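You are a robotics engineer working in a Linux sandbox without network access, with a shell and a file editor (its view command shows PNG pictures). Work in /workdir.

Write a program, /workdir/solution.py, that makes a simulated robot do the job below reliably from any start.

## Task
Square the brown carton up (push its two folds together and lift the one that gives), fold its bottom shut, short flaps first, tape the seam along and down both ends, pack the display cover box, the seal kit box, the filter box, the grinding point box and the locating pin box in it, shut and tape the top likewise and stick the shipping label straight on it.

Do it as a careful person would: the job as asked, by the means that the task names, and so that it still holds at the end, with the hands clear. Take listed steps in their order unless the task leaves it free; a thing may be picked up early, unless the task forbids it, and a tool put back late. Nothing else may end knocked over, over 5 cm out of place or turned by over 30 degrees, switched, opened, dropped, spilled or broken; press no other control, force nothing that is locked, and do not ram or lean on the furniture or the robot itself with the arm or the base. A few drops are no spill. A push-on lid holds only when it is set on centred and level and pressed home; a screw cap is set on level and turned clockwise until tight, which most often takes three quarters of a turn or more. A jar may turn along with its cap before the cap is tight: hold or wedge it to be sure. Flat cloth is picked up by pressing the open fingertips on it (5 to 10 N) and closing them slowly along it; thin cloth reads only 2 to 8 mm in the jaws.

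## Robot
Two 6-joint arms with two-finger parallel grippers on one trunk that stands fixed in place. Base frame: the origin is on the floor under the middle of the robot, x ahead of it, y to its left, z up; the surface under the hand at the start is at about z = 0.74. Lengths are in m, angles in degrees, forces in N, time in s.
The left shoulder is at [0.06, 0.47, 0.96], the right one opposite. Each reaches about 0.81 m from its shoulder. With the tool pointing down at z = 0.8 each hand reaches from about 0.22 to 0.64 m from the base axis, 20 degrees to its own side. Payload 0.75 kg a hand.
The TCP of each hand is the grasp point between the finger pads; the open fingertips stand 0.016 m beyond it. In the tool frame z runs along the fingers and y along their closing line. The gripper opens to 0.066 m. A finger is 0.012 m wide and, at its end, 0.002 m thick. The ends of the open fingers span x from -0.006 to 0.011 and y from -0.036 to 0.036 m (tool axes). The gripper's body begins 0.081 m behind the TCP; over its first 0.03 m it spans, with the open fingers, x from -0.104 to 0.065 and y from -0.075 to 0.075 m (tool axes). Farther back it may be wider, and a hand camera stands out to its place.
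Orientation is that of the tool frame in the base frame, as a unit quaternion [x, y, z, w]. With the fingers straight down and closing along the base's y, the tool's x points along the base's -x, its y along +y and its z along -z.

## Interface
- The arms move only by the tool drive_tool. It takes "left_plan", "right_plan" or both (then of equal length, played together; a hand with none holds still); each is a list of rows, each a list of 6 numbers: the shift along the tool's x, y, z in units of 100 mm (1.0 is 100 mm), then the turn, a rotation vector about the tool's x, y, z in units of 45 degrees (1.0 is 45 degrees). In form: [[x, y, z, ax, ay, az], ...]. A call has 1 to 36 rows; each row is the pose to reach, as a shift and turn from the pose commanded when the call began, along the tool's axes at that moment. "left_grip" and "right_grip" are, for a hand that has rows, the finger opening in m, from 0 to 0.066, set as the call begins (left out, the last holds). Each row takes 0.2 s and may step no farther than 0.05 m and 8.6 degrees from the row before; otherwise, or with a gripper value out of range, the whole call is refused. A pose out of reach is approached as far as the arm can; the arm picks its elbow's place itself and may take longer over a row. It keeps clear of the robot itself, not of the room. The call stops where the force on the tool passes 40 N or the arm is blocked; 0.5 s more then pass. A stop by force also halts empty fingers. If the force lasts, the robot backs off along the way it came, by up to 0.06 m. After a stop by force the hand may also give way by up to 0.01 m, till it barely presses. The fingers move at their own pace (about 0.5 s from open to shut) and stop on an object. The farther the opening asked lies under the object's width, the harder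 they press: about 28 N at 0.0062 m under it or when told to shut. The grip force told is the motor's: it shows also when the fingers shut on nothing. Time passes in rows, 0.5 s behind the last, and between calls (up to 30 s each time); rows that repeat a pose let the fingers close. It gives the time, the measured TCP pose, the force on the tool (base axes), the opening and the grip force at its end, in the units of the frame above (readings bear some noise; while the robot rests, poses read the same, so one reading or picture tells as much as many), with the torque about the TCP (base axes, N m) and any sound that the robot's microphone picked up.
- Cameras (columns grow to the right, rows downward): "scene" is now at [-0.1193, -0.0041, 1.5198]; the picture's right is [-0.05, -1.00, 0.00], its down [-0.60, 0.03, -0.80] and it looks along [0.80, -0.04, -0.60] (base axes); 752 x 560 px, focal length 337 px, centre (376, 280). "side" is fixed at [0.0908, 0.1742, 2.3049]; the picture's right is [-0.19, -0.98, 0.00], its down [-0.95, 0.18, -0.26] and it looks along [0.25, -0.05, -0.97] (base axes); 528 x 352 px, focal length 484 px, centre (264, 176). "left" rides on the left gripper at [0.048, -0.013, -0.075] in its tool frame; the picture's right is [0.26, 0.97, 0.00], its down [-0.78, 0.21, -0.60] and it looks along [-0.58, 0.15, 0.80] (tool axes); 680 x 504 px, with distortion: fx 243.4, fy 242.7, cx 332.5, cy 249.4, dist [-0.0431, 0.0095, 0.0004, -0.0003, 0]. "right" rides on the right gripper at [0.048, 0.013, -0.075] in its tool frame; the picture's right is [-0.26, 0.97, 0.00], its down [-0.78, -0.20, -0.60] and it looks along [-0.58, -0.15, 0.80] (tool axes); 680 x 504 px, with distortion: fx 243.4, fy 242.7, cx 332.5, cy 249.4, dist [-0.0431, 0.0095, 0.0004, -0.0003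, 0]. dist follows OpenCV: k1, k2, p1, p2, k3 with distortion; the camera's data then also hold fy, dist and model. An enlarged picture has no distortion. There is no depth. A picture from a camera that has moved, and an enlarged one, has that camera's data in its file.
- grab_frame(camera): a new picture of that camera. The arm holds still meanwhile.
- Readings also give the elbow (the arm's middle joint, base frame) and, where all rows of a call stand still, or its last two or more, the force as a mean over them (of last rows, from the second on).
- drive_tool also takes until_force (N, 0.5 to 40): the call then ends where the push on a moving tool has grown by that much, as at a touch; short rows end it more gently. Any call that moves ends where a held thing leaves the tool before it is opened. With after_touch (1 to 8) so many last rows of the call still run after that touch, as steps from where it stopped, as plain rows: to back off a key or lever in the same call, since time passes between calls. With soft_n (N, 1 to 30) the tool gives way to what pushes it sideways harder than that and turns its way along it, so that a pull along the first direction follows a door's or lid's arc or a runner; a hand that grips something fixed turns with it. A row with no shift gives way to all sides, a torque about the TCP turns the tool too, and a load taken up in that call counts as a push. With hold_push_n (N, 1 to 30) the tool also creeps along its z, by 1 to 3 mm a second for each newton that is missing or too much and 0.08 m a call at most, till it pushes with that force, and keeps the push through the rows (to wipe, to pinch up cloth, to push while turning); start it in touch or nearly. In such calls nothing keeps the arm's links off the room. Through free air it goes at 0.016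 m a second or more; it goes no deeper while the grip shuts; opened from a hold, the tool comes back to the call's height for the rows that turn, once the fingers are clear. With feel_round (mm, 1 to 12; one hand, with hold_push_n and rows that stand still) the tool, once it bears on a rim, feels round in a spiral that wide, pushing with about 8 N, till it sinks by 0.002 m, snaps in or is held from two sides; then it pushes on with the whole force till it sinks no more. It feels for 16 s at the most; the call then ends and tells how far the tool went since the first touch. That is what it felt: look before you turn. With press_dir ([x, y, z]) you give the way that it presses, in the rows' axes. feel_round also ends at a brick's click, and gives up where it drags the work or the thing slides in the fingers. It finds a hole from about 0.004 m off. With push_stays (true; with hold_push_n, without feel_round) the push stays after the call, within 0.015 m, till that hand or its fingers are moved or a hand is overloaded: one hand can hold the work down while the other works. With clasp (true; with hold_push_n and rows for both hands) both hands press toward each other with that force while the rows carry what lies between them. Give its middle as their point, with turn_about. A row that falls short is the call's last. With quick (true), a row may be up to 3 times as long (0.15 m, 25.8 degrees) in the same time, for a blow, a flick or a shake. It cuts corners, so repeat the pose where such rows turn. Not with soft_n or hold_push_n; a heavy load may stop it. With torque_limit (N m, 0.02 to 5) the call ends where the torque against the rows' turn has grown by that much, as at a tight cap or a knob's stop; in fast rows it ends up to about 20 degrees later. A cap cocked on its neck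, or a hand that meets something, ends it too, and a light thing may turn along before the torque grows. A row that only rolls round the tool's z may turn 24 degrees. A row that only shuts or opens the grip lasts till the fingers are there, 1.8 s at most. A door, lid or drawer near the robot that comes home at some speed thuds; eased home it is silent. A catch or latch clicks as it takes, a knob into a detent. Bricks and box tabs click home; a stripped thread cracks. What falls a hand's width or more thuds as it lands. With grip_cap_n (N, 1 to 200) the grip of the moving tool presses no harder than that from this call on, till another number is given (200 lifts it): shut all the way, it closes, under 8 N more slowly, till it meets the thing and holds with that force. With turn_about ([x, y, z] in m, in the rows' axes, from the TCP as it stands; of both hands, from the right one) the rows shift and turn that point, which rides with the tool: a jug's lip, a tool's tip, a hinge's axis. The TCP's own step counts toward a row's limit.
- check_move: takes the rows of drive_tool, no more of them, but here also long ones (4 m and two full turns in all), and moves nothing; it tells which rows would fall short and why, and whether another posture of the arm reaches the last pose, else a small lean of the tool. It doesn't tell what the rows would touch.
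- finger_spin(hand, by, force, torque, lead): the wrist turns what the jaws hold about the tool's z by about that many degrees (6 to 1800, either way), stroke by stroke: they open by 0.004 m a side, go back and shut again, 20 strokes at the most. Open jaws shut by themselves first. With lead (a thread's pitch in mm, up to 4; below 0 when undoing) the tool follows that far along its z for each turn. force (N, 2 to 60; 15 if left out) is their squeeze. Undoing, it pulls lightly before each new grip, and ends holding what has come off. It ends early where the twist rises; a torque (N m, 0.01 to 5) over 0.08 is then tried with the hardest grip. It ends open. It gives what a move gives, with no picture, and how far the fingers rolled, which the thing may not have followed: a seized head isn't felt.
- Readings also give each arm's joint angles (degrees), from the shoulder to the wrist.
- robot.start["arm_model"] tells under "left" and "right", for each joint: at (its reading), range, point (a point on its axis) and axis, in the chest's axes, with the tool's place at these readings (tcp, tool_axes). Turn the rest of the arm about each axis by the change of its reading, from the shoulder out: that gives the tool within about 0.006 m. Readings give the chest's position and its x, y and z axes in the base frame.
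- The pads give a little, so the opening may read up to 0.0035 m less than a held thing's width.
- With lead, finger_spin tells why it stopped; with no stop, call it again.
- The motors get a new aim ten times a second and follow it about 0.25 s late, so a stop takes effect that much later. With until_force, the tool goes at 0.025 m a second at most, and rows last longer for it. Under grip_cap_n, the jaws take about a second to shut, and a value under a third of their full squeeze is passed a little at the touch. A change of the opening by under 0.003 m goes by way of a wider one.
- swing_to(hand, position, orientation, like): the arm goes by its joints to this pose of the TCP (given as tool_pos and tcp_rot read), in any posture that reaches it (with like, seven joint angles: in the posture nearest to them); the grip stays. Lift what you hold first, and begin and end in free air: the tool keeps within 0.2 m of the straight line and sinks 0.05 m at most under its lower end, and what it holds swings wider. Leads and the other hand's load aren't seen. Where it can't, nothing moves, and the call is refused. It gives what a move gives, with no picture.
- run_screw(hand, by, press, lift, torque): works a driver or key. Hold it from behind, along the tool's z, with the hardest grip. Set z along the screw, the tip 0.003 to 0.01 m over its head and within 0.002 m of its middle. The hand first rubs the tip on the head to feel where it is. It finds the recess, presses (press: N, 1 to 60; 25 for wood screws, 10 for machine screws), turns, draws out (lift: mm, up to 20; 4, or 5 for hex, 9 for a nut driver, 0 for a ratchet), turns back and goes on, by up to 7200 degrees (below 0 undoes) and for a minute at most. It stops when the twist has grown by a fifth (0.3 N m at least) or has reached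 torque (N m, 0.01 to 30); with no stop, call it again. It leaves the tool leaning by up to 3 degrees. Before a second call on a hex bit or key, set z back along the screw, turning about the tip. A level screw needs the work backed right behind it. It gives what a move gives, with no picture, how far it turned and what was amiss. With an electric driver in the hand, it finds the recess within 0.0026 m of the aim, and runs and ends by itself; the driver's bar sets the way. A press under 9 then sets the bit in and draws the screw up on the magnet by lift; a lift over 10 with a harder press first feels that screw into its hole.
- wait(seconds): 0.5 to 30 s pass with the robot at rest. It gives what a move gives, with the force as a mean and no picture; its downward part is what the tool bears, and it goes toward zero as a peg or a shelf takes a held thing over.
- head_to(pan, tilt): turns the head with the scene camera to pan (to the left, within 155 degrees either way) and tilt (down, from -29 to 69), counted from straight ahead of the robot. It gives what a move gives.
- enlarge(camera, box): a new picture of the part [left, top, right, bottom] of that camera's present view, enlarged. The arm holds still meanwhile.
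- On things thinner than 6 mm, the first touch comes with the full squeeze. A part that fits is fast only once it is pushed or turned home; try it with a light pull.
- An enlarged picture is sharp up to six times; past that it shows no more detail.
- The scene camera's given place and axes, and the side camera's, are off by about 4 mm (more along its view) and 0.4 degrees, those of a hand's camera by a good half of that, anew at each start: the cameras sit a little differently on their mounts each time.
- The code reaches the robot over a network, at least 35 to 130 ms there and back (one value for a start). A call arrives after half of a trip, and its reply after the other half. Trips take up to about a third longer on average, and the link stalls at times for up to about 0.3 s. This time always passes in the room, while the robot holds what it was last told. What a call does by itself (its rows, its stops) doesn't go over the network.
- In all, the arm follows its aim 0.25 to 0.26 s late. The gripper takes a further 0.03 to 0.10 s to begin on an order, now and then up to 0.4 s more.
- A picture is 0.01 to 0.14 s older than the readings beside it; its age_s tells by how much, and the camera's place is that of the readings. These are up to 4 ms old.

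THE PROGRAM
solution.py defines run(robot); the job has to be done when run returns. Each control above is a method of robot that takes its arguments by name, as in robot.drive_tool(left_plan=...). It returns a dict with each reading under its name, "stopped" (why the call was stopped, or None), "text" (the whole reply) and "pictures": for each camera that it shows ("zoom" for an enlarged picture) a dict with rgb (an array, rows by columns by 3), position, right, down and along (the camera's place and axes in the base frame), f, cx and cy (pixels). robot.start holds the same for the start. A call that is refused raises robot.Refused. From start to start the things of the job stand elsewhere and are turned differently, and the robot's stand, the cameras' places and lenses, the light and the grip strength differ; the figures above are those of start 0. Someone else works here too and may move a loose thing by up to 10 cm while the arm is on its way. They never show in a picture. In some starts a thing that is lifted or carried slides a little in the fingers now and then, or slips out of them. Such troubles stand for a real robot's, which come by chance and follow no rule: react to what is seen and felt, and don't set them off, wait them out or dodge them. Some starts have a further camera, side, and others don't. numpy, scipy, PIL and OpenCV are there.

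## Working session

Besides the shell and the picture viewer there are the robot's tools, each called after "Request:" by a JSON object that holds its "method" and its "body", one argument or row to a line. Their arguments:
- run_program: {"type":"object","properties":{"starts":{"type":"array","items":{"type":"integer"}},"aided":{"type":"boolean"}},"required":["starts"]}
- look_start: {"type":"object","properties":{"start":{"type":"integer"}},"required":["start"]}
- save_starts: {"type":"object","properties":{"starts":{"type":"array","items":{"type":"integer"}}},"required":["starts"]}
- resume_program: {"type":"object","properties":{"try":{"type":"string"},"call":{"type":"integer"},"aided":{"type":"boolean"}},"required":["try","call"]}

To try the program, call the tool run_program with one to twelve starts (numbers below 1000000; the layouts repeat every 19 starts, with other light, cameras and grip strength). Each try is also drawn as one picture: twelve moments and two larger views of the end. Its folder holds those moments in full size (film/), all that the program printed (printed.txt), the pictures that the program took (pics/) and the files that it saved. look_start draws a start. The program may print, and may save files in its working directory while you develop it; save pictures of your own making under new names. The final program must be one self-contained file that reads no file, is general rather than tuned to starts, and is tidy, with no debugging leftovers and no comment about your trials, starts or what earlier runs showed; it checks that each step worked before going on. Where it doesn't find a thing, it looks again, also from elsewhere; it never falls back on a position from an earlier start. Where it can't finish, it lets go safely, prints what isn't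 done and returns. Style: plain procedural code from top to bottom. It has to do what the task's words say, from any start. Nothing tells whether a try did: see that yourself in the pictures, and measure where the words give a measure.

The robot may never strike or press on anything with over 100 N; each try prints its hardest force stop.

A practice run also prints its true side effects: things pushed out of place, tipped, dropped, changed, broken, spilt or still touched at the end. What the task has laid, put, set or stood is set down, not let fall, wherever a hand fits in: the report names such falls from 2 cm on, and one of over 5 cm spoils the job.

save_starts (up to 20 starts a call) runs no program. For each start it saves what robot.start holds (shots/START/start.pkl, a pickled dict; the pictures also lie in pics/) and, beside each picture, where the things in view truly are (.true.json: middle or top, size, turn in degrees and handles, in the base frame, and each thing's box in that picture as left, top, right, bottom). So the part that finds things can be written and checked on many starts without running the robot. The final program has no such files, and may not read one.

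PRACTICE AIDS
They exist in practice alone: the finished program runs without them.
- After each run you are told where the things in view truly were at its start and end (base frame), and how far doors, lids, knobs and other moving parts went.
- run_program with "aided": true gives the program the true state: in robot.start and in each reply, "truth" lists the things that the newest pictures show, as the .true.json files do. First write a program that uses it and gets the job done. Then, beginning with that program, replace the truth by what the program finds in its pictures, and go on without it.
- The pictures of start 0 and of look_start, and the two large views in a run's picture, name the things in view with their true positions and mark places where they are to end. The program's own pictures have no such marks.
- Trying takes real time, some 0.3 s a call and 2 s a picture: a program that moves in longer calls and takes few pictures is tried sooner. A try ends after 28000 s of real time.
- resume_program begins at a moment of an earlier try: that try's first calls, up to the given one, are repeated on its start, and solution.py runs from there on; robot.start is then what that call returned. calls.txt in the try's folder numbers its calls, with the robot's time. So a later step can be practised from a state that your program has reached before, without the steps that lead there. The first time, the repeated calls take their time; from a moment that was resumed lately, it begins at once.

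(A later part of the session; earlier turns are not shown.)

Request:
{"method": "run_program", "body": {
  "starts": [47,48,51,52,53,54,55,56,44,41,43,50],
  "aided": true
}}

```text
start 47: the program ran to its end; ended at 497 s after 360 calls; force stops 1, the hardest at 40 N; side effects: none; picture: runs/089_start47/film.png
truly, at the start (base frame, m): brown carton middle [0.365, 0.125, 0.742], turned -90.0 degrees; display cover box middle [0.272, 0.505, 0.752], turned -140.0 degrees; brown carton inside top [0.32, 0.125, 0.818], turned -90.0 degrees; seal kit box middle [0.482, 0.479, 0.752], turned 111.0 degrees; filter box middle [0.377, 0.296, 0.758], turned -62.0 degrees; grinding point box middle [0.383, 0.47, 0.751], turned 166.0 degrees; locating pin box middle [0.348, -0.465, 0.754], turned 28.0 degrees; shipping label middle [0.5, 0.37, 0.815], turned -90.0 degrees; brown carton back bottom flap middle [0.276, -0.025, 0.751], turned to 0.0 degrees (shut 90.0, open 0.0); brown carton back wall middle [0.365, -0.025, 0.751], turned to 178.0 degrees (shut 90.0, open 0.0); brown carton front bottom flap middle [0.276, 0.125, 0.742], turned to 0.0 degrees (shut 90.0, open 0.0); brown carton left bottom flap middle [0.28, 0.16, 0.748], turned to 0.0 degrees (shut 90.0, open 0.0); brown carton left wall middle [0.365, 0.16, 0.748], turned to 2.0 degrees (shut 90.0, open 0.0); brown carton back top flap middle [0.454, -0.025, 0.751], turned to 0.0 degrees (shut 90.0, open 0.0); brown carton front top flap middle [0.454, 0.125, 0.742], turned to 0.0 degrees (shut 90.0, open 0.0); brown carton left top flap middle [0.45, 0.16, 0.748], turned to 0.0 degrees (shut 90.0, open 0.0)
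truly, at the end (base frame, m): brown carton middle [0.274, -0.065, 0.866], turned -30.0 degrees; display cover box middle [0.272, 0.505, 0.752], turned -140.0 degrees; seal kit box middle [0.482, 0.479, 0.752], turned 111.0 degrees; filter box middle [0.377, 0.296, 0.758], turned -62.0 degrees; grinding point box middle [0.383, 0.47, 0.751], turned 166.0 degrees; locating pin box middle [0.349, -0.482, 0.754], turned 18.0 degrees; shipping label middle [0.5, 0.37, 0.815], turned -90.0 degrees; label feeder middle [0.526, 0.37, 0.777], turned -90.0 degrees
truly, parts that move: brown carton back bottom flap turns from 90 (shut) to 0 (open) degrees: 0 at the start, 0 to 90.3 on the way, 53.2 at the end; brown carton back wall turns from 90 (shut) to 0 (open) degrees: 178 at the start, 45 to 178 on the way, 89.7 at the end; brown carton front bottom flap turns from 90 (shut) to 0 (open) degrees: 0 at the start, -0.3 to 90.4 on the way, 53.3 at the end; brown carton left bottom flap turns from 90 (shut) to 0 (open) degrees: 0 at the start, 0 to 148.2 on the way, 89.8 at the end; brown carton left wall turns from 90 (shut) to 0 (open) degrees: 2 at the start, 2 to 135 on the way, 90.3 at the end; brown carton back top flap turns from 90 (shut) to 0 (open) degrees: 0 at the start, -2.6 to 1 on the way, 1 at the end; brown carton front top flap turns from 90 (shut) to 0 (open) degrees: 0 at the start, 0 to 3.9 on the way, 0.3 at the end; brown carton left top flap turns from 90 (shut) to 0 (open) degrees: 0 at the start, 0 to 0 on the way, -0 at the end

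start 48: the program ran to its end; ended at 741 s after 518 calls; force stops 0; side effects: none; picture: runs/089_start48/film.png
truly, at the start (base frame, m): brown carton middle [0.452, 0.092, 0.742], turned -97.0 degrees; display cover box middle [0.434, 0.333, 0.752], turned -156.0 degrees; brown carton inside top [0.408, 0.098, 0.818], turned -97.0 degrees; seal kit box middle [0.307, 0.431, 0.752], turned -101.0 degrees; filter box middle [0.448, 0.479, 0.758], turned -98.0 degrees; grinding point box middle [0.291, 0.316, 0.751], turned 115.0 degrees; locating pin box middle [0.354, -0.518, 0.754], turned -25.0 degrees; shipping label middle [0.603, 0.327, 0.815], turned -106.0 degrees; brown carton back bottom flap middle [0.345, -0.045, 0.751], turned to 0.0 degrees (shut 90.0, open 0.0); brown carton back wall middle [0.433, -0.056, 0.751], turned to 178.0 degrees (shut 90.0, open 0.0); brown carton front bottom flap middle [0.364, 0.104, 0.742], turned to 0.0 degrees (shut 90.0, open 0.0); brown carton left bottom flap middle [0.372, 0.138, 0.748], turned to 0.0 degrees (shut 90.0, open 0.0); brown carton left wall middle [0.457, 0.127, 0.748], turned to 2.0 degrees (shut 90.0, open 0.0); brown carton back top flap middle [0.521, -0.068, 0.751], turned to 0.0 degrees (shut 90.0, open 0.0); brown carton front top flap middle [0.54, 0.081, 0.742], turned to 0.0 degrees (shut 90.0, open 0.0); brown carton left top flap middle [0.541, 0.116, 0.748], turned to 0.0 degrees (shut 90.0, open 0.0)
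truly, at the end (base frame, m): brown carton middle [0.356, -0.066, 0.792], turned 157.0 degrees; display cover box middle [0.39, 0.014, 0.755], turned -108.0 degrees; seal kit box middle [0.459, -0.005, 0.76], turned 162.0 degrees; filter box middle [0.404, 0.042, 0.785], turned -107.0 degrees; grinding point box middle [0.333, 0.045, 0.758], turned 71.0 degrees; locating pin box middle [0.379, -0.028, 0.781], turned -24.0 degrees; shipping label middle [0.397, 0.033, 0.845], turned -111.0 degrees; red tape gun middle [0.465, -0.346, 0.769], turned 6.0 degrees; label feeder middle [0.628, 0.319, 0.777], turned -106.0 degrees
truly, parts that move: brown carton back bottom flap turns from 90 (shut) to 0 (open) degrees: 0 at the start, 0 to 90.3 on the way, 90 at the end; brown carton back wall turns from 90 (shut) to 0 (open) degrees: 178 at the start, 45 to 178 on the way, 92.4 at the end; brown carton front bottom flap turns from 90 (shut) to 0 (open) degrees: 0 at the start, 0 to 90.4 on the way, 90 at the end; brown carton left bottom flap turns from 90 (shut) to 0 (open) degrees: 0 at the start, 0 to 148.1 on the way, 89.7 at the end; brown carton left wall turns from 90 (shut) to 0 (open) degrees: 2 at the start, 2 to 135 on the way, 87.6 at the end; brown carton back top flap turns from 90 (shut) to 0 (open) degrees: 0 at the start, -118.4 to 90.4 on the way, 90.3 at the end; brown carton front top flap turns from 90 (shut) to 0 (open) degrees: 0 at the start, -118.4 to 90.4 on the way, 90.2 at the end; brown carton left top flap turns from 90 (shut) to 0 (open) degrees: 0 at the start, 0 to 150.9 on the way, 91.4 at the end

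start 51: the program ran to its end; ended at 707 s after 533 calls; force stops 0; side effects: none; picture: runs/089_start51/film.png
truly, at the start (base frame, m): brown carton middle [0.465, 0.125, 0.742], turned -90.0 degrees; display cover box middle [0.365, 0.35, 0.752], turned -90.0 degrees; brown carton inside top [0.42, 0.125, 0.818], turned -90.0 degrees; seal kit box middle [0.448, 0.422, 0.752], turned 3.0 degrees; filter box middle [0.468, 0.499, 0.758], turned 61.0 degrees; grinding point box middle [0.48, 0.349, 0.751], turned 47.0 degrees; locating pin box middle [0.341, -0.442, 0.754], turned 92.0 degrees; shipping label middle [0.6, 0.37, 0.815], turned -90.0 degrees; brown carton back bottom flap middle [0.376, -0.025, 0.751], turned to 0.0 degrees (shut 90.0, open 0.0); brown carton back wall middle [0.465, -0.025, 0.751], turned to 178.0 degrees (shut 90.0, open 0.0); brown carton front bottom flap middle [0.376, 0.125, 0.742], turned to 0.0 degrees (shut 90.0, open 0.0); brown carton left bottom flap middle [0.38, 0.16, 0.748], turned to 0.0 degrees (shut 90.0, open 0.0); brown carton back top flap middle [0.554, -0.025, 0.751], turned to 0.0 degrees (shut 90.0, open 0.0); brown carton left wall middle [0.465, 0.16, 0.748], turned to 2.0 degrees (shut 90.0, open 0.0); label feeder middle [0.626, 0.37, 0.777], turned -90.0 degrees; brown carton front top flap middle [0.554, 0.125, 0.742], turned to 0.0 degrees (shut 90.0, open 0.0)
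truly, at the end (base frame, m): brown carton middle [0.357, -0.063, 0.792], turned 157.0 degrees; display cover box middle [0.391, 0.009, 0.755], turned -111.0 degrees; brown carton inside top [0.387, 0.008, 0.748], turned 157.0 degrees; seal kit box middle [0.455, 0.0, 0.76], turned -111.0 degrees; filter box middle [0.404, 0.039, 0.785], turned 69.0 degrees; grinding point box middle [0.335, 0.047, 0.758], turned -111.0 degrees; locating pin box middle [0.375, -0.02, 0.781], turned 160.0 degrees; shipping label middle [0.398, 0.04, 0.845], turned -112.0 degrees; label feeder middle [0.626, 0.37, 0.777], turned -90.0 degrees; red tape gun middle [0.503, -0.271, 0.769], turned 14.0 degrees
truly, parts that move: brown carton back bottom flap turns from 90 (shut) to 0 (open) degrees: 0 at the start, 0 to 90.4 on the way, 90 at the end; brown carton back wall turns from 90 (shut) to 0 (open) degrees: 178 at the start, 45 to 178 on the way, 91.8 at the end; brown carton front bottom flap turns from 90 (shut) to 0 (open) degrees: 0 at the start, -1.4 to 90.4 on the way, 90 at the end; brown carton left bottom flap turns from 90 (shut) to 0 (open) degrees: 0 at the start, 0 to 148.6 on the way, 89.7 at the end; brown carton back top flap turns from 90 (shut) to 0 (open) degrees: 0 at the start, -118.6 to 90.4 on the way, 90.3 at the end; brown carton left wall turns from 90 (shut) to 0 (open) degrees: 2 at the start, 2 to 135 on the way, 88.2 at the end; brown carton front top flap turns from 90 (shut) to 0 (open) degrees: 0 at the start, -116.3 to 90.5 on the way, 90.2 at the end; brown carton left top flap turns from 90 (shut) to 0 (open) degrees: 0 at the start, 0 to 149.7 on the way, 90.6 at the end

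start 52: the program ran to its end; ended at 759 s after 518 calls; force stops 0; side effects: none; picture: runs/089_start52/film.png
truly, at the start (base frame, m): brown carton middle [0.465, 0.125, 0.742], turned -90.0 degrees; display cover box middle [0.48, 0.433, 0.752], turned -44.0 degrees; brown carton inside top [0.42, 0.125, 0.818], turned -90.0 degrees; seal kit box middle [0.522, 0.284, 0.752], turned -87.0 degrees; filter box middle [0.339, 0.564, 0.758], turned 50.0 degrees; grinding point box middle [0.378, 0.313, 0.751], turned 41.0 degrees; locating pin box middle [0.401, -0.451, 0.754], turned -22.0 degrees; shipping label middle [0.6, 0.37, 0.815], turned -90.0 degrees; brown carton back bottom flap middle [0.376, -0.025, 0.751], turned to 0.0 degrees (shut 90.0, open 0.0); brown carton front bottom flap middle [0.376, 0.125, 0.742], turned to 0.0 degrees (shut 90.0, open 0.0); brown carton left bottom flap middle [0.38, 0.16, 0.748], turned to 0.0 degrees (shut 90.0, open 0.0); brown carton back wall middle [0.465, -0.025, 0.751], turned to 178.0 degrees (shut 90.0, open 0.0); brown carton left wall middle [0.465, 0.16, 0.748], turned to 2.0 degrees (shut 90.0, open 0.0); brown carton back top flap middle [0.554, -0.025, 0.751], turned to 0.0 degrees (shut 90.0, open 0.0); label feeder middle [0.626, 0.37, 0.777], turned -90.0 degrees; brown carton front top flap middle [0.554, 0.125, 0.742], turned to 0.0 degrees (shut 90.0, open 0.0)
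truly, at the end (base frame, m): brown carton middle [0.354, -0.058, 0.792], turned 158.0 degrees; display cover box middle [0.386, 0.021, 0.755], turned -109.0 degrees; brown carton inside top [0.383, 0.014, 0.748], turned 158.0 degrees; seal kit box middle [0.447, 0.004, 0.76], turned -110.0 degrees; filter box middle [0.396, 0.048, 0.785], turned 71.0 degrees; grinding point box middle [0.321, 0.052, 0.758], turned 71.0 degrees; locating pin box middle [0.371, -0.017, 0.781], turned -25.0 degrees; shipping label middle [0.39, 0.044, 0.845], turned -110.0 degrees; red tape gun middle [0.503, -0.279, 0.769], turned 6.0 degrees; label feeder middle [0.626, 0.37, 0.777], turned -90.0 degrees
truly, parts that move: brown carton back bottom flap turns from 90 (shut) to 0 (open) degrees: 0 at the start, 0 to 90.3 on the way, 90 at the end; brown carton front bottom flap turns from 90 (shut) to 0 (open) degrees: 0 at the start, 0 to 90.4 on the way, 90 at the end; brown carton left bottom flap turns from 90 (shut) to 0 (open) degrees: 0 at the start, 0 to 147.9 on the way, 89.7 at the end; brown carton back wall turns from 90 (shut) to 0 (open) degrees: 178 at the start, 45 to 178 on the way, 92.5 at the end; brown carton left wall turns from 90 (shut) to 0 (open) degrees: 2 at the start, 2 to 135 on the way, 87.5 at the end; brown carton back top flap turns from 90 (shut) to 0 (open) degrees: 0 at the start, -116.8 to 90.4 on the way, 90.3 at the end; brown carton front top flap turns from 90 (shut) to 0 (open) degrees: 0 at the start, -116.7 to 90.4 on the way, 90.2 at the end; brown carton left top flap turns from 90 (shut) to 0 (open) degrees: 0 at the start, 0 to 150.7 on the way, 90.9 at the end

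start 53: the program ran to its end; ended at 740 s after 516 calls; force stops 0; side effects: none; picture: runs/089_start53/film.png
truly, at the start (base frame, m): brown carton middle [0.446, 0.079, 0.742], turned -81.0 degrees; display cover box middle [0.379, 0.319, 0.752], turned 9.0 degrees; brown carton inside top [0.402, 0.072, 0.818], turned -81.0 degrees; seal kit box middle [0.481, 0.312, 0.752], turned -176.0 degrees; filter box middle [0.471, 0.428, 0.758], turned 67.0 degrees; grinding point box middle [0.415, 0.546, 0.751], turned -83.0 degrees; locating pin box middle [0.383, -0.492, 0.754], turned -99.0 degrees; shipping label middle [0.609, 0.33, 0.815], turned -70.0 degrees; brown carton back bottom flap middle [0.382, -0.083, 0.751], turned to 0.0 degrees (shut 90.0, open 0.0); brown carton back wall middle [0.47, -0.069, 0.751], turned to 178.0 degrees (shut 90.0, open 0.0); brown carton front bottom flap middle [0.358, 0.065, 0.742], turned to 0.0 degrees (shut 90.0, open 0.0); brown carton left bottom flap middle [0.356, 0.1, 0.748], turned to 0.0 degrees (shut 90.0, open 0.0); label feeder middle [0.633, 0.339, 0.777], turned -70.0 degrees; brown carton left wall middle [0.44, 0.114, 0.748], turned to 2.0 degrees (shut 90.0, open 0.0); brown carton back top flap middle [0.558, -0.054, 0.751], turned to 0.0 degrees (shut 90.0, open 0.0); brown carton front top flap middle [0.533, 0.094, 0.742], turned to 0.0 degrees (shut 90.0, open 0.0)
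truly, at the end (base frame, m): brown carton middle [0.349, -0.064, 0.792], turned 156.0 degrees; display cover box middle [0.379, 0.007, 0.755], turned 64.0 degrees; brown carton inside top [0.38, 0.006, 0.748], turned 156.0 degrees; seal kit box middle [0.451, -0.008, 0.76], turned -26.0 degrees; filter box middle [0.395, 0.041, 0.785], turned 66.0 degrees; grinding point box middle [0.327, 0.045, 0.758], turned -115.0 degrees; locating pin box middle [0.373, -0.027, 0.781], turned -24.0 degrees; shipping label middle [0.389, 0.033, 0.845], turned -114.0 degrees; red tape gun middle [0.507, -0.312, 0.769], turned -15.0 degrees; label feeder middle [0.633, 0.339, 0.777], turned -70.0 degrees
truly, parts that move: brown carton back bottom flap turns from 90 (shut) to 0 (open) degrees: 0 at the start, 0 to 90.4 on the way, 90 at the end; brown carton back wall turns from 90 (shut) to 0 (open) degrees: 178 at the start, 45 to 178 on the way, 91.7 at the end; brown carton front bottom flap turns from 90 (shut) to 0 (open) degrees: 0 at the start, -0.3 to 90.5 on the way, 90 at the end; brown carton left bottom flap turns from 90 (shut) to 0 (open) degrees: 0 at the start, 0 to 148.4 on the way, 89.7 at the end; brown carton left wall turns from 90 (shut) to 0 (open) degrees: 2 at the start, 2 to 135 on the way, 88.3 at the end; brown carton back top flap turns from 90 (shut) to 0 (open) degrees: 0 at the start, -116.9 to 90.5 on the way, 90.4 at the end; brown carton front top flap turns from 90 (shut) to 0 (open) degrees: 0 at the start, -115.3 to 90.6 on the way, 90.3 at the end; brown carton left top flap turns from 90 (shut) to 0 (open) degrees: 0 at the start, 0 to 150.8 on the way, 91.5 at the end

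start 54: the program ran to its end; ended at 670 s after 498 calls; force stops 0; side effects: none; picture: runs/089_start54/film.png
truly, at the start (base frame, m): brown carton middle [0.358, 0.083, 0.742], turned -92.0 degrees; display cover box middle [0.354, 0.332, 0.752], turned -74.0 degrees; brown carton inside top [0.313, 0.085, 0.818], turned -92.0 degrees; seal kit box middle [0.46, 0.492, 0.752], turned -147.0 degrees; filter box middle [0.48, 0.368, 0.758], turned 174.0 degrees; grinding point box middle [0.339, 0.46, 0.751], turned -42.0 degrees; locating pin box middle [0.304, -0.471, 0.754], turned 162.0 degrees; shipping label middle [0.611, 0.328, 0.815], turned -80.0 degrees; brown carton back bottom flap middle [0.264, -0.064, 0.751], turned to 0.0 degrees (shut 90.0, open 0.0); brown carton back wall middle [0.353, -0.067, 0.751], turned to 178.0 degrees (shut 90.0, open 0.0); brown carton front bottom flap middle [0.269, 0.086, 0.742], turned to 0.0 degrees (shut 90.0, open 0.0); brown carton left bottom flap middle [0.274, 0.121, 0.748], turned to 0.0 degrees (shut 90.0, open 0.0); brown carton left wall middle [0.359, 0.118, 0.748], turned to 2.0 degrees (shut 90.0, open 0.0); brown carton back top flap middle [0.442, -0.07, 0.751], turned to 0.0 degrees (shut 90.0, open 0.0); brown carton front top flap middle [0.447, 0.08, 0.742], turned to 0.0 degrees (shut 90.0, open 0.0); brown carton left top flap middle [0.444, 0.115, 0.748], turned to 0.0 degrees (shut 90.0, open 0.0)
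truly, at the end (base frame, m): brown carton middle [0.365, -0.078, 0.792], turned 153.0 degrees; display cover box middle [0.396, -0.01, 0.755], turned -115.0 degrees; brown carton inside top [0.4, -0.01, 0.748], turned 153.0 degrees; seal kit box middle [0.469, -0.024, 0.76], turned 154.0 degrees; filter box middle [0.416, 0.025, 0.785], turned 65.0 degrees; locating pin box middle [0.389, -0.043, 0.781], turned 154.0 degrees; shipping label middle [0.408, 0.02, 0.845], turned -116.0 degrees; red tape gun middle [0.484, -0.307, 0.769], turned 1.0 degrees; label feeder middle [0.636, 0.332, 0.777], turned -80.0 degrees
truly, parts that move: brown carton back bottom flap turns from 90 (shut) to 0 (open) degrees: 0 at the start, 0 to 90.4 on the way, 90 at the end; brown carton back wall turns from 90 (shut) to 0 (open) degrees: 178 at the start, 45 to 178 on the way, 92.5 at the end; brown carton front bottom flap turns from 90 (shut) to 0 (open) degrees: 0 at the start, 0 to 90.4 on the way, 90 at the end; brown carton left bottom flap turns from 90 (shut) to 0 (open) degrees: 0 at the start, 0 to 149 on the way, 89.7 at the end; brown carton left wall turns from 90 (shut) to 0 (open) degrees: 2 at the start, 2 to 135 on the way, 87.5 at the end; brown carton back top flap turns from 90 (shut) to 0 (open) degrees: 0 at the start, -117.9 to 90.4 on the way, 90.3 at the end; brown carton front top flap turns from 90 (shut) to 0 (open) degrees: 0 at the start, -118.2 to 90.4 on the way, 90.2 at the end; brown carton left top flap turns from 90 (shut) to 0 (open) degrees: 0 at the start, 0 to 150.8 on the way, 91.4 at the end

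start 55: the program ran to its end; ended at 684 s after 515 calls; force stops 2, the hardest at 40 N; side effects: pk carton is still touched; picture: runs/089_start55/film.png
truly, at the start (base frame, m): brown carton middle [0.437, 0.112, 0.742], turned -87.0 degrees; display cover box middle [0.492, 0.309, 0.752], turned -161.0 degrees; brown carton inside top [0.392, 0.109, 0.818], turned -87.0 degrees; seal kit box middle [0.536, 0.424, 0.752], turned 140.0 degrees; filter box middle [0.518, 0.53, 0.758], turned -127.0 degrees; grinding point box middle [0.382, 0.364, 0.751], turned -30.0 degrees; locating pin box middle [0.553, -0.531, 0.754], turned -135.0 degrees; shipping label middle [0.683, 0.262, 0.815], turned -69.0 degrees; brown carton left bottom flap middle [0.35, 0.142, 0.748], turned to 0.0 degrees (shut 90.0, open 0.0); brown carton left wall middle [0.435, 0.147, 0.748], turned to 2.0 degrees (shut 90.0, open 0.0); brown carton back bottom flap middle [0.356, -0.043, 0.751], turned to 0.0 degrees (shut 90.0, open 0.0); brown carton front bottom flap middle [0.348, 0.107, 0.742], turned to 0.0 degrees (shut 90.0, open 0.0); brown carton left top flap middle [0.52, 0.151, 0.748], turned to 0.0 degrees (shut 90.0, open 0.0); brown carton back wall middle [0.444, -0.038, 0.751], turned to 178.0 degrees (shut 90.0, open 0.0); brown carton front top flap middle [0.525, 0.116, 0.742], turned to 0.0 degrees (shut 90.0, open 0.0); brown carton back top flap middle [0.533, -0.034, 0.751], turned to 0.0 degrees (shut 90.0, open 0.0)
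truly, at the end (base frame, m): brown carton middle [0.269, -0.027, 0.783], turned 143.0 degrees; display cover box middle [0.323, 0.047, 0.755], turned -119.0 degrees; brown carton inside top [0.323, 0.034, 0.747], turned 143.0 degrees; seal kit box middle [0.382, 0.014, 0.769], turned 61.0 degrees; filter box middle [0.333, 0.069, 0.787], turned -118.0 degrees; grinding point box middle [0.277, 0.085, 0.749], turned -120.0 degrees; locating pin box middle [0.297, 0.005, 0.776], turned -38.0 degrees; shipping label middle [0.683, 0.262, 0.815], turned -69.0 degrees; red tape gun middle [0.633, -0.348, 0.769], turned 3.0 degrees
truly, parts that move: brown carton left bottom flap turns from 90 (shut) to 0 (open) degrees: 0 at the start, 0 to 148.3 on the way, 89.7 at the end; brown carton left wall turns from 90 (shut) to 0 (open) degrees: 2 at the start, 2 to 135 on the way, 87.4 at the end; brown carton back bottom flap turns from 90 (shut) to 0 (open) degrees: 0 at the start, 0 to 90.3 on the way, 89.9 at the end; brown carton front bottom flap turns from 90 (shut) to 0 (open) degrees: 0 at the start, -0.2 to 90.3 on the way, 89.7 at the end; brown carton left top flap turns from 90 (shut) to 0 (open) degrees: 0 at the start, -0.2 to 150.8 on the way, 91.2 at the end; brown carton back wall turns from 90 (shut) to 0 (open) degrees: 178 at the start, 45 to 178 on the way, 92.6 at the end; brown carton front top flap turns from 90 (shut) to 0 (open) degrees: 0 at the start, -115 to 90.4 on the way, 43.2 at the end; brown carton back top flap turns from 90 (shut) to 0 (open) degrees: 0 at the start, -115.7 to 90.3 on the way, 42 at the end

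start 56: the program ran to its end; ended at 712 s after 512 calls; force stops 0; side effects: none; picture: runs/089_start56/film.png
truly, at the start (base frame, m): brown carton middle [0.459, 0.122, 0.742], turned -94.0 degrees; display cover box middle [0.423, 0.344, 0.752], turned -42.0 degrees; brown carton inside top [0.415, 0.125, 0.818], turned -94.0 degrees; seal kit box middle [0.579, 0.313, 0.752], turned -53.0 degrees; filter box middle [0.486, 0.58, 0.758], turned -156.0 degrees; grinding point box middle [0.403, 0.455, 0.751], turned -161.0 degrees; locating pin box middle [0.459, -0.461, 0.754], turned -55.0 degrees; shipping label middle [0.714, 0.375, 0.815], turned -121.0 degrees; brown carton back bottom flap middle [0.36, -0.022, 0.751], turned to 0.0 degrees (shut 90.0, open 0.0); brown carton front bottom flap middle [0.37, 0.128, 0.742], turned to 0.0 degrees (shut 90.0, open 0.0); brown carton back wall middle [0.449, -0.028, 0.751], turned to 178.0 degrees (shut 90.0, open 0.0); brown carton left bottom flap middle [0.377, 0.163, 0.748], turned to 0.0 degrees (shut 90.0, open 0.0); brown carton left wall middle [0.461, 0.157, 0.748], turned to 2.0 degrees (shut 90.0, open 0.0); brown carton back top flap middle [0.537, -0.034, 0.751], turned to 0.0 degrees (shut 90.0, open 0.0); brown carton front top flap middle [0.548, 0.116, 0.742], turned to 0.0 degrees (shut 90.0, open 0.0); brown carton left top flap middle [0.546, 0.151, 0.748], turned to 0.0 degrees (shut 90.0, open 0.0)
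truly, at the end (base frame, m): brown carton middle [0.349, -0.062, 0.792], turned 157.0 degrees; display cover box middle [0.378, 0.01, 0.755], turned -114.0 degrees; brown carton inside top [0.378, 0.009, 0.748], turned 157.0 degrees; seal kit box middle [0.444, -0.002, 0.76], turned -114.0 degrees; filter box middle [0.39, 0.045, 0.785], turned 67.0 degrees; grinding point box middle [0.32, 0.046, 0.758], turned 67.0 degrees; locating pin box middle [0.367, -0.023, 0.781], turned -21.0 degrees; shipping label middle [0.387, 0.044, 0.845], turned -113.0 degrees
truly, parts that move: brown carton back bottom flap turns from 90 (shut) to 0 (open) degrees: 0 at the start, 0 to 90.3 on the way, 90 at the end; brown carton front bottom flap turns from 90 (shut) to 0 (open) degrees: 0 at the start, -0.3 to 90.4 on the way, 90 at the end; brown carton back wall turns from 90 (shut) to 0 (open) degrees: 178 at the start, 45 to 178 on the way, 92.6 at the end; brown carton left bottom flap turns from 90 (shut) to 0 (open) degrees: 0 at the start, 0 to 148.6 on the way, 89.7 at the end; brown carton left wall turns from 90 (shut) to 0 (open) degrees: 2 at the start, 2 to 135 on the way, 87.4 at the end; brown carton back top flap turns from 90 (shut) to 0 (open) degrees: 0 at the start, -115.9 to 90.4 on the way, 90.3 at the end; brown carton front top flap turns from 90 (shut) to 0 (open) degrees: 0 at the start, -116 to 90.4 on the way, 90.2 at the end; brown carton left top flap turns from 90 (shut) to 0 (open) degrees: 0 at the start, 0 to 150.8 on the way, 91.5 at the end

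start 44: the program ran to its end; ended at 456 s after 289 calls; force stops 0; side effects: none; picture: runs/089_start44/film.png
truly, at the start (base frame, m): brown carton middle [0.465, 0.125, 0.742], turned -90.0 degrees; display cover box middle [0.365, 0.35, 0.752], turned -90.0 degrees; brown carton inside top [0.42, 0.125, 0.818], turned -90.0 degrees; seal kit box middle [0.402, 0.515, 0.752], turned 23.0 degrees; filter box middle [0.654, 0.24, 0.758], turned 138.0 degrees; grinding point box middle [0.444, 0.39, 0.751], turned 73.0 degrees; locating pin box middle [0.373, -0.477, 0.754], turned 142.0 degrees; shipping label middle [0.6, 0.37, 0.815], turned -90.0 degrees; brown carton back bottom flap middle [0.376, -0.025, 0.751], turned to 0.0 degrees (shut 90.0, open 0.0); label feeder middle [0.626, 0.37, 0.777], turned -90.0 degrees; brown carton front bottom flap middle [0.376, 0.125, 0.742], turned to 0.0 degrees (shut 90.0, open 0.0); brown carton back wall middle [0.465, -0.025, 0.751], turned to 178.0 degrees (shut 90.0, open 0.0); brown carton left bottom flap middle [0.38, 0.16, 0.748], turned to 0.0 degrees (shut 90.0, open 0.0); brown carton left wall middle [0.465, 0.16, 0.748], turned to 2.0 degrees (shut 90.0, open 0.0); brown carton left top flap middle [0.55, 0.16, 0.748], turned to 0.0 degrees (shut 90.0, open 0.0); brown carton back top flap middle [0.554, -0.025, 0.751], turned to 0.0 degrees (shut 90.0, open 0.0)
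truly, at the end (base frame, m): brown carton middle [0.277, -0.077, 0.866], turned -38.0 degrees; display cover box middle [0.365, 0.35, 0.752], turned -90.0 degrees; seal kit box middle [0.402, 0.515, 0.752], turned 23.0 degrees; filter box middle [0.654, 0.24, 0.758], turned 138.0 degrees; grinding point box middle [0.444, 0.39, 0.751], turned 73.0 degrees; locating pin box middle [0.373, -0.477, 0.754], turned 142.0 degrees; shipping label middle [0.6, 0.37, 0.815], turned -90.0 degrees; label feeder middle [0.626, 0.37, 0.777], turned -90.0 degrees; red tape gun middle [0.494, -0.273, 0.769], turned 9.0 degrees
truly, parts that move: brown carton back bottom flap turns from 90 (shut) to 0 (open) degrees: 0 at the start, 0 to 90.3 on the way, 53.2 at the end; brown carton front bottom flap turns from 90 (shut) to 0 (open) degrees: 0 at the start, 0 to 90.3 on the way, 52.1 at the end; brown carton back wall turns from 90 (shut) to 0 (open) degrees: 178 at the start, 45 to 178 on the way, 88.8 at the end; brown carton left bottom flap turns from 90 (shut) to 0 (open) degrees: 0 at the start, 0 to 147.8 on the way, 89.3 at the end; brown carton left wall turns from 90 (shut) to 0 (open) degrees: 2 at the start, 2 to 135 on the way, 91.2 at the end; brown carton left top flap turns from 90 (shut) to 0 (open) degrees: 0 at the start, 0 to 0 on the way, -0 at the end; brown carton back top flap turns from 90 (shut) to 0 (open) degrees: 0 at the start, -2.4 to 1.3 on the way, 0.9 at the end; brown carton front top flap turns from 90 (shut) to 0 (open) degrees: 0 at the start, 0 to 3.2 on the way, 1.6 at the end

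start 41: the program ran to its end; ended at 651 s after 492 calls; force stops 0; side effects: pk gun on the floor; picture: runs/089_start41/film.png
truly, at the start (base frame, m): display cover box middle [0.542, 0.395, 0.752], turned 147.0 degrees; brown carton inside top [0.418, 0.076, 0.818], turned -81.0 degrees; seal kit box middle [0.595, 0.288, 0.752], turned -13.0 degrees; filter box middle [0.68, 0.16, 0.758], turned 85.0 degrees; grinding point box middle [0.583, 0.532, 0.751], turned -148.0 degrees; locating pin box middle [0.517, -0.459, 0.754], turned -40.0 degrees; shipping label middle [0.709, 0.37, 0.815], turned -80.0 degrees; brown carton back bottom flap middle [0.396, -0.079, 0.751], turned to 0.0 degrees (shut 90.0, open 0.0); brown carton back wall middle [0.484, -0.066, 0.751], turned to 178.0 degrees (shut 90.0, open 0.0); brown carton front bottom flap middle [0.374, 0.069, 0.742], turned to 0.0 degrees (shut 90.0, open 0.0); brown carton left bottom flap middle [0.373, 0.105, 0.748], turned to 0.0 degrees (shut 90.0, open 0.0); brown carton left wall middle [0.457, 0.117, 0.748], turned to 2.0 degrees (shut 90.0, open 0.0); brown carton back top flap middle [0.572, -0.052, 0.751], turned to 0.0 degrees (shut 90.0, open 0.0); brown carton front top flap middle [0.55, 0.096, 0.742], turned to 0.0 degrees (shut 90.0, open 0.0); brown carton left top flap middle [0.54, 0.13, 0.748], turned to 0.0 degrees (shut 90.0, open 0.0); red tape gun middle [0.609, -0.262, 0.769], turned -10.0 degrees
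truly, at the end (base frame, m): brown carton middle [0.353, -0.061, 0.792], turned 157.0 degrees; display cover box middle [0.383, 0.012, 0.758], turned 62.0 degrees; brown carton inside top [0.382, 0.01, 0.748], turned 157.0 degrees; seal kit box middle [0.443, 0.004, 0.76], turned -27.0 degrees; filter box middle [0.397, 0.041, 0.789], turned 63.0 degrees; grinding point box middle [0.325, 0.049, 0.758], turned 63.0 degrees; locating pin box middle [0.37, -0.028, 0.782], turned -20.0 degrees; shipping label middle [0.709, 0.37, 0.815], turned -80.0 degrees
truly, parts that move: brown carton back bottom flap turns from 90 (shut) to 0 (open) degrees: 0 at the start, 0 to 90.3 on the way, 90 at the end; brown carton back wall turns from 90 (shut) to 0 (open) degrees: 178 at the start, 45 to 178 on the way, 92.4 at the end; brown carton front bottom flap turns from 90 (shut) to 0 (open) degrees: 0 at the start, -0.7 to 90.4 on the way, 90 at the end; brown carton left bottom flap turns from 90 (shut) to 0 (open) degrees: 0 at the start, 0 to 148 on the way, 89.7 at the end; brown carton left wall turns from 90 (shut) to 0 (open) degrees: 2 at the start, 2 to 135 on the way, 87.6 at the end; brown carton back top flap turns from 90 (shut) to 0 (open) degrees: 0 at the start, -115.8 to 90.4 on the way, 90.3 at the end; brown carton front top flap turns from 90 (shut) to 0 (open) degrees: 0 at the start, -117 to 90.4 on the way, 90.3 at the end; brown carton left top flap turns from 90 (shut) to 0 (open) degrees: 0 at the start, 0 to 150.9 on the way, 91.6 at the end

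start 43: the program ran to its end; ended at 681 s after 540 calls; force stops 0; side effects: none; picture: runs/089_start43/film.png
truly, at the start (base frame, m): brown carton middle [0.395, 0.077, 0.742], turned -82.0 degrees; display cover box middle [0.472, 0.318, 0.752], turned -164.0 degrees; brown carton inside top [0.351, 0.07, 0.818], turned -82.0 degrees; seal kit box middle [0.378, 0.443, 0.752], turned 110.0 degrees; filter box middle [0.346, 0.322, 0.758], turned 103.0 degrees; grinding point box middle [0.402, 0.533, 0.751], turned 24.0 degrees; locating pin box middle [0.34, -0.448, 0.754], turned -9.0 degrees; shipping label middle [0.682, 0.29, 0.815], turned -117.0 degrees; brown carton back bottom flap middle [0.328, -0.085, 0.751], turned to 0.0 degrees (shut 90.0, open 0.0); brown carton front bottom flap middle [0.307, 0.064, 0.742], turned to 0.0 degrees (shut 90.0, open 0.0); brown carton left bottom flap middle [0.306, 0.099, 0.748], turned to 0.0 degrees (shut 90.0, open 0.0); brown carton back wall middle [0.416, -0.072, 0.751], turned to 178.0 degrees (shut 90.0, open 0.0); brown carton left wall middle [0.39, 0.111, 0.748], turned to 2.0 degrees (shut 90.0, open 0.0); brown carton back top flap middle [0.504, -0.059, 0.751], turned to 0.0 degrees (shut 90.0, open 0.0); brown carton front top flap middle [0.483, 0.089, 0.742], turned to 0.0 degrees (shut 90.0, open 0.0); brown carton left top flap middle [0.474, 0.124, 0.748], turned to 0.0 degrees (shut 90.0, open 0.0)
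truly, at the end (base frame, m): brown carton middle [0.303, -0.091, 0.866], turned -29.0 degrees; display cover box middle [0.472, 0.318, 0.752], turned -164.0 degrees; brown carton inside top [0.341, -0.024, 0.911], turned -29.0 degrees; seal kit box middle [0.378, 0.443, 0.752], turned 110.0 degrees; filter box middle [0.346, 0.322, 0.758], turned 103.0 degrees; grinding point box middle [0.402, 0.533, 0.751], turned 24.0 degrees; locating pin box middle [0.34, -0.448, 0.754], turned -9.0 degrees; shipping label middle [0.682, 0.29, 0.815], turned -117.0 degrees; red tape gun middle [0.538, -0.288, 0.769], turned -14.0 degrees
truly, parts that move: brown carton back bottom flap turns from 90 (shut) to 0 (open) degrees: 0 at the start, 0 to 90.3 on the way, 90 at the end; brown carton front bottom flap turns from 90 (shut) to 0 (open) degrees: 0 at the start, 0 to 90.3 on the way, 89.7 at the end; brown carton left bottom flap turns from 90 (shut) to 0 (open) degrees: 0 at the start, 0 to 148.8 on the way, 89.9 at the end; brown carton back wall turns from 90 (shut) to 0 (open) degrees: 178 at the start, 45 to 178 on the way, 92.4 at the end; brown carton left wall turns from 90 (shut) to 0 (open) degrees: 2 at the start, 2 to 135 on the way, 87.6 at the end; brown carton back top flap turns from 90 (shut) to 0 (open) degrees: 0 at the start, -4.9 to 0.9 on the way, -2 at the end; brown carton front top flap turns from 90 (shut) to 0 (open) degrees: 0 at the start, 0 to 3.6 on the way, 2.8 at the end; brown carton left top flap turns from 90 (shut) to 0 (open) degrees: 0 at the start, 0 to 0 on the way, -0 at the end

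start 50: the program ran to its end; ended at 641 s after 524 calls; force stops 0; side effects: none; picture: runs/089_start50/film.png
truly, at the start (base frame, m): brown carton middle [0.465, 0.125, 0.742], turned -90.0 degrees; display cover box middle [0.383, 0.32, 0.752], turned -40.0 degrees; brown carton inside top [0.42, 0.125, 0.818], turned -90.0 degrees; seal kit box middle [0.651, 0.262, 0.752], turned 109.0 degrees; filter box middle [0.344, 0.464, 0.758], turned -49.0 degrees; grinding point box middle [0.521, 0.486, 0.751], turned -145.0 degrees; locating pin box middle [0.466, -0.43, 0.754], turned 52.0 degrees; shipping label middle [0.6, 0.37, 0.815], turned -90.0 degrees; brown carton back bottom flap middle [0.376, -0.025, 0.751], turned to 0.0 degrees (shut 90.0, open 0.0); brown carton left bottom flap middle [0.38, 0.16, 0.748], turned to 0.0 degrees (shut 90.0, open 0.0); brown carton back wall middle [0.465, -0.025, 0.751], turned to 178.0 degrees (shut 90.0, open 0.0); brown carton front bottom flap middle [0.376, 0.125, 0.742], turned to 0.0 degrees (shut 90.0, open 0.0); label feeder middle [0.626, 0.37, 0.777], turned -90.0 degrees; brown carton left wall middle [0.465, 0.16, 0.748], turned to 2.0 degrees (shut 90.0, open 0.0); brown carton back top flap middle [0.554, -0.025, 0.751], turned to 0.0 degrees (shut 90.0, open 0.0); brown carton left top flap middle [0.55, 0.16, 0.748], turned to 0.0 degrees (shut 90.0, open 0.0)
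truly, at the end (base frame, m): brown carton middle [0.343, -0.096, 0.866], turned -28.0 degrees; display cover box middle [0.383, 0.32, 0.752], turned -40.0 degrees; brown carton inside top [0.38, -0.029, 0.911], turned -28.0 degrees; seal kit box middle [0.651, 0.262, 0.752], turned 109.0 degrees; filter box middle [0.344, 0.464, 0.758], turned -49.0 degrees; grinding point box middle [0.521, 0.486, 0.751], turned -145.0 degrees; locating pin box middle [0.466, -0.43, 0.754], turned 52.0 degrees; shipping label middle [0.6, 0.37, 0.815], turned -90.0 degrees; label feeder middle [0.626, 0.37, 0.777], turned -90.0 degrees; red tape gun middle [0.501, -0.277, 0.769], turned 8.0 degrees
truly, parts that move: brown carton back bottom flap turns from 90 (shut) to 0 (open) degrees: 0 at the start, 0 to 90.3 on the way, 90.3 at the end; brown carton left bottom flap turns from 90 (shut) to 0 (open) degrees: 0 at the start, 0 to 148.3 on the way, 90.1 at the end; brown carton back wall turns from 90 (shut) to 0 (open) degrees: 178 at the start, 45 to 178 on the way, 92.3 at the end; brown carton front bottom flap turns from 90 (shut) to 0 (open) degrees: 0 at the start, 0 to 90.4 on the way, 89.7 at the end; brown carton left wall turns from 90 (shut) to 0 (open) degrees: 2 at the start, 2 to 135 on the way, 87.7 at the end; brown carton back top flap turns from 90 (shut) to 0 (open) degrees: 0 at the start, -3.4 to 1 on the way, 0.4 at the end; brown carton left top flap turns from 90 (shut) to 0 (open) degrees: 0 at the start, 0 to 0 on the way, -0 at the end; brown carton front top flap turns from 90 (shut) to 0 (open) degrees: 0 at the start, -0.1 to 2 on the way, 0.5 at the end
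```

```bash
cd /workdir; for s in 47 44 43 50 55 41 48 51 52 53 54 56; do echo "== $s"; grep -E "^MARK (squaring|shutting|taping|packing|labelling)|TAPED|FAILED|near wall|Stopped|^STOP|REFUSED|LABEL|LANDED|SKEW|^gun off" runs/089_start$s/log.txt | cut -c1-100 | sed 's/MARK //; s/ t [0-9.]*//; s/drive_tool stopped in//' | tr '\n' ';' | cut -c1-900; echo; done; cat tl.sh
```

```text
== 47
squaring up 94;shutting the bottom 144;STOP 155  row 1 (right hand): the held thing left the tool; the commanded pose ;STRIP FAILED;TAPED False;gun off [0.0127 0.0025 0.    ] 1.7904857599079556;STRIP FAILED;TAPED False;gun off [0.0131 0.0016 0.    ] 2.305314536275267;STRIP FAILED;TAPED False;gun off [ 0.0527 -0.0957  0.    ] 24.186486105372254;STOP 329  row 3 (right hand): the force on the tool passed its limit at 40 N (t;STOP 344  row 25 (right hand): the held thing left the tool; the commanded pose;Stopped: the tape gun is not to be seen. Not done: taping the bottom, packing, shutting the top, tap;

== 44
squaring up 96;shutting the bottom 145;STOP 154  row 4 (right hand): the held thing left the tool; the commanded pose ;STRIP FAILED;TAPED False;gun off [0.0076 0.0056 0.    ] -0.6933632195484503;STRIP FAILED;TAPED False;gun off [0.0103 0.0029 0.    ] -1.2530436897150956;STOP 238  row 4 (right hand): the held thing left the tool; the commanded pose ;STRIP FAILED;TAPED False;gun off [0.0069 0.0054 0.    ] -1.0395981393059692;STOP 265  row 4 (right hand): the held thing left the tool; the commanded pose ;STRIP FAILED;TAPED False;gun off [0.0045 0.0046 0.    ] -1.1116616047874164;Stopped: the tape does not hold. Not done: taping the bottom, packing, shutting the top, taping the ;

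== 43
squaring up 113;shutting the bottom 163;near wall -0.04 True;TAPED False;gun off [ 0.0092 -0.0001  0.    ] -0.9132995121089307;near wall -0.04 True;TAPED False;gun off [0.0089 0.0036 0.    ] -1.7463432616926085;near wall -0.04 True;TAPED False;gun off [0.0081 0.0033 0.    ] -2.028349809204956;near wall -0.046 True;TAPED False;gun off [0.0082 0.0141 0.    ] -5.913648309950313;Stopped: the tape does not hold. Not done: taping the bottom, packing, shutting the top, taping the ;

== 50
squaring up 98;shutting the bottom 149;near wall -0.04 True;TAPED False;gun off [ 0.0093 -0.0006  0.    ] -2.3608007395024817;near wall -0.034 True;TAPED False;gun off [0.0064 0.0003 0.    ] -1.969197382583987;near wall -0.052 True;TAPED False;gun off [0.0079 0.0013 0.    ] -2.0118133211497415;near wall -0.052 True;TAPED False;gun off [0.0116 0.0022 0.    ] -1.9457184777555803;Stopped: the tape does not hold. Not done: taping the bottom, packing, shutting the top, taping the ;

== 55
squaring up 94;shutting the bottom 145;near wall -0.046 True;TAPED True;gun off [0.0106 0.0142 0.    ] -16.377913979836592;taping the bottom 245;packing 358;shutting the top 386;STOP 397  row 4 (right hand): the force on the tool passed its limit at 40 N (t;STRIP FAILED;TAPED False;gun off [0.0099 0.0018 0.    ] -13.322448375316238;STOP 452  row 4 (right hand): the force on the tool passed its limit at 40 N (t;STRIP FAILED;Stopped: the carton is not to be seen. Not done: taping the top, labelling.;gun off [0.0098 0.0051 0.    ] -14.145825370929128;

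== 41
squaring up 96;shutting the bottom 145;near wall -0.04 True;TAPED True;gun off [ 0.0149 -0.0042  0.    ] 2.0013875845596276;taping the bottom 238;packing 360;shutting the top 388;near wall -0.052 True;TAPED True;Stopped: the tape gun is not to be seen. Not done: taping the top, labelling.;

== 48
squaring up 93;shutting the bottom 141;near wall -0.034 True;TAPED True;gun off [0.0138 0.0029 0.    ] -4.844173348034865;taping the bottom 236;packing 358;shutting the top 386;near wall -0.046 True;TAPED True;gun off [0.0125 0.0026 0.    ] -4.855044429122048;taping the top 486;LABEL [ 0.0048 -0.0038 -0.844 ] 180.71688302783366;labelling 518;

== 51
squaring up 95;shutting the bottom 144;near wall -0.04 True;TAPED True;gun off [ 0.0091 -0.0011  0.    ] 3.584738360526405;taping the bottom 240;STOP 274  row 7 (left hand): the held thing left the tool; the commanded pose i;STOP 337  row 7 (left hand): the held thing left the tool; the commanded pose i;packing 374;shutting the top 402;near wall -0.027 True;TAPED True;gun off [0.0166 0.0003 0.    ] 3.6557873271073245;taping the top 497;REFUSED it found no way there; nothing moved [-17.  -8. 107.  -0.  81. -17.] [0.36 0.56 1.02];REFUSED it found no way there; nothing moved [ 29.   1. 110.  30.  21.  24.] [0.4743 0.1971 1.02  ];LABEL [ 0.0005  0.0038 -0.844 ] 179.44402700474384;labelling 531;

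== 52
squaring up 94;SKEWED;shutting the bottom 167;near wall -0.034 True;TAPED True;gun off [0.0114 0.0026 0.    ] -2.2214978670697842;taping the bottom 260;packing 370;shutting the top 397;near wall -0.027 True;TAPED True;gun off [0.0123 0.0026 0.    ] -3.674728239969461;taping the top 486;LABEL [-0.0008 -0.     -0.844 ] 180.90110792359718;labelling 518;

== 53
squaring up 93;shutting the bottom 140;near wall -0.04 True;TAPED True;gun off [ 0.0108 -0.0037  0.    ] 2.1503497370762954;taping the bottom 239;packing 363;shutting the top 390;near wall -0.027 True;TAPED True;gun off [ 0.0109 -0.0064  0.    ] 2.015575110639473;taping the top 483;LABEL [ 0.0053 -0.0047 -0.844 ] -3.735564997759024;labelling 516;

== 54
squaring up 94;shutting the bottom 144;near wall -0.027 True;TAPED True;gun off [ 0.0061 -0.0014  0.    ] 1.5808421726554807;taping the bottom 235;packing 347;shutting the top 375;near wall -0.027 True;TAPED True;gun off [ 0.0086 -0.0017  0.    ] 1.3641126565673378;taping the top 466;LABEL [ 0.0168 -0.0103 -0.844 ] 176.79164319840189;labelling 498;

== 56
squaring up 94;shutting the bottom 144;near wall -0.052 True;TAPED True;gun off [0.0112 0.0138 0.    ] -12.727996502140543;taping the bottom 245;packing 356;shutting the top 384;near wall -0.034 True;TAPED True;gun off [0.0125 0.0104 0.    ] -12.296590169905997;taping the top 478;REFUSED it found no way there; nothing moved [ 70.  16. 116.  82. -44.  36.] [0.352  0.0626 0.9505];LABEL [-0.0015  0.0039 -0.844 ] -1.9111543464396874;labelling 511;

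#!/bin/bash
# compact tape log
awk '/^gun/{m=$NF; next} /^  at/{if(l)print l; l=$0; next} /^G/{sub(/^G/,""); l=l " " m $0; next} {if(l)print l; l=""; print}' $1/log.txt | cut -c1-${2:-170}
```

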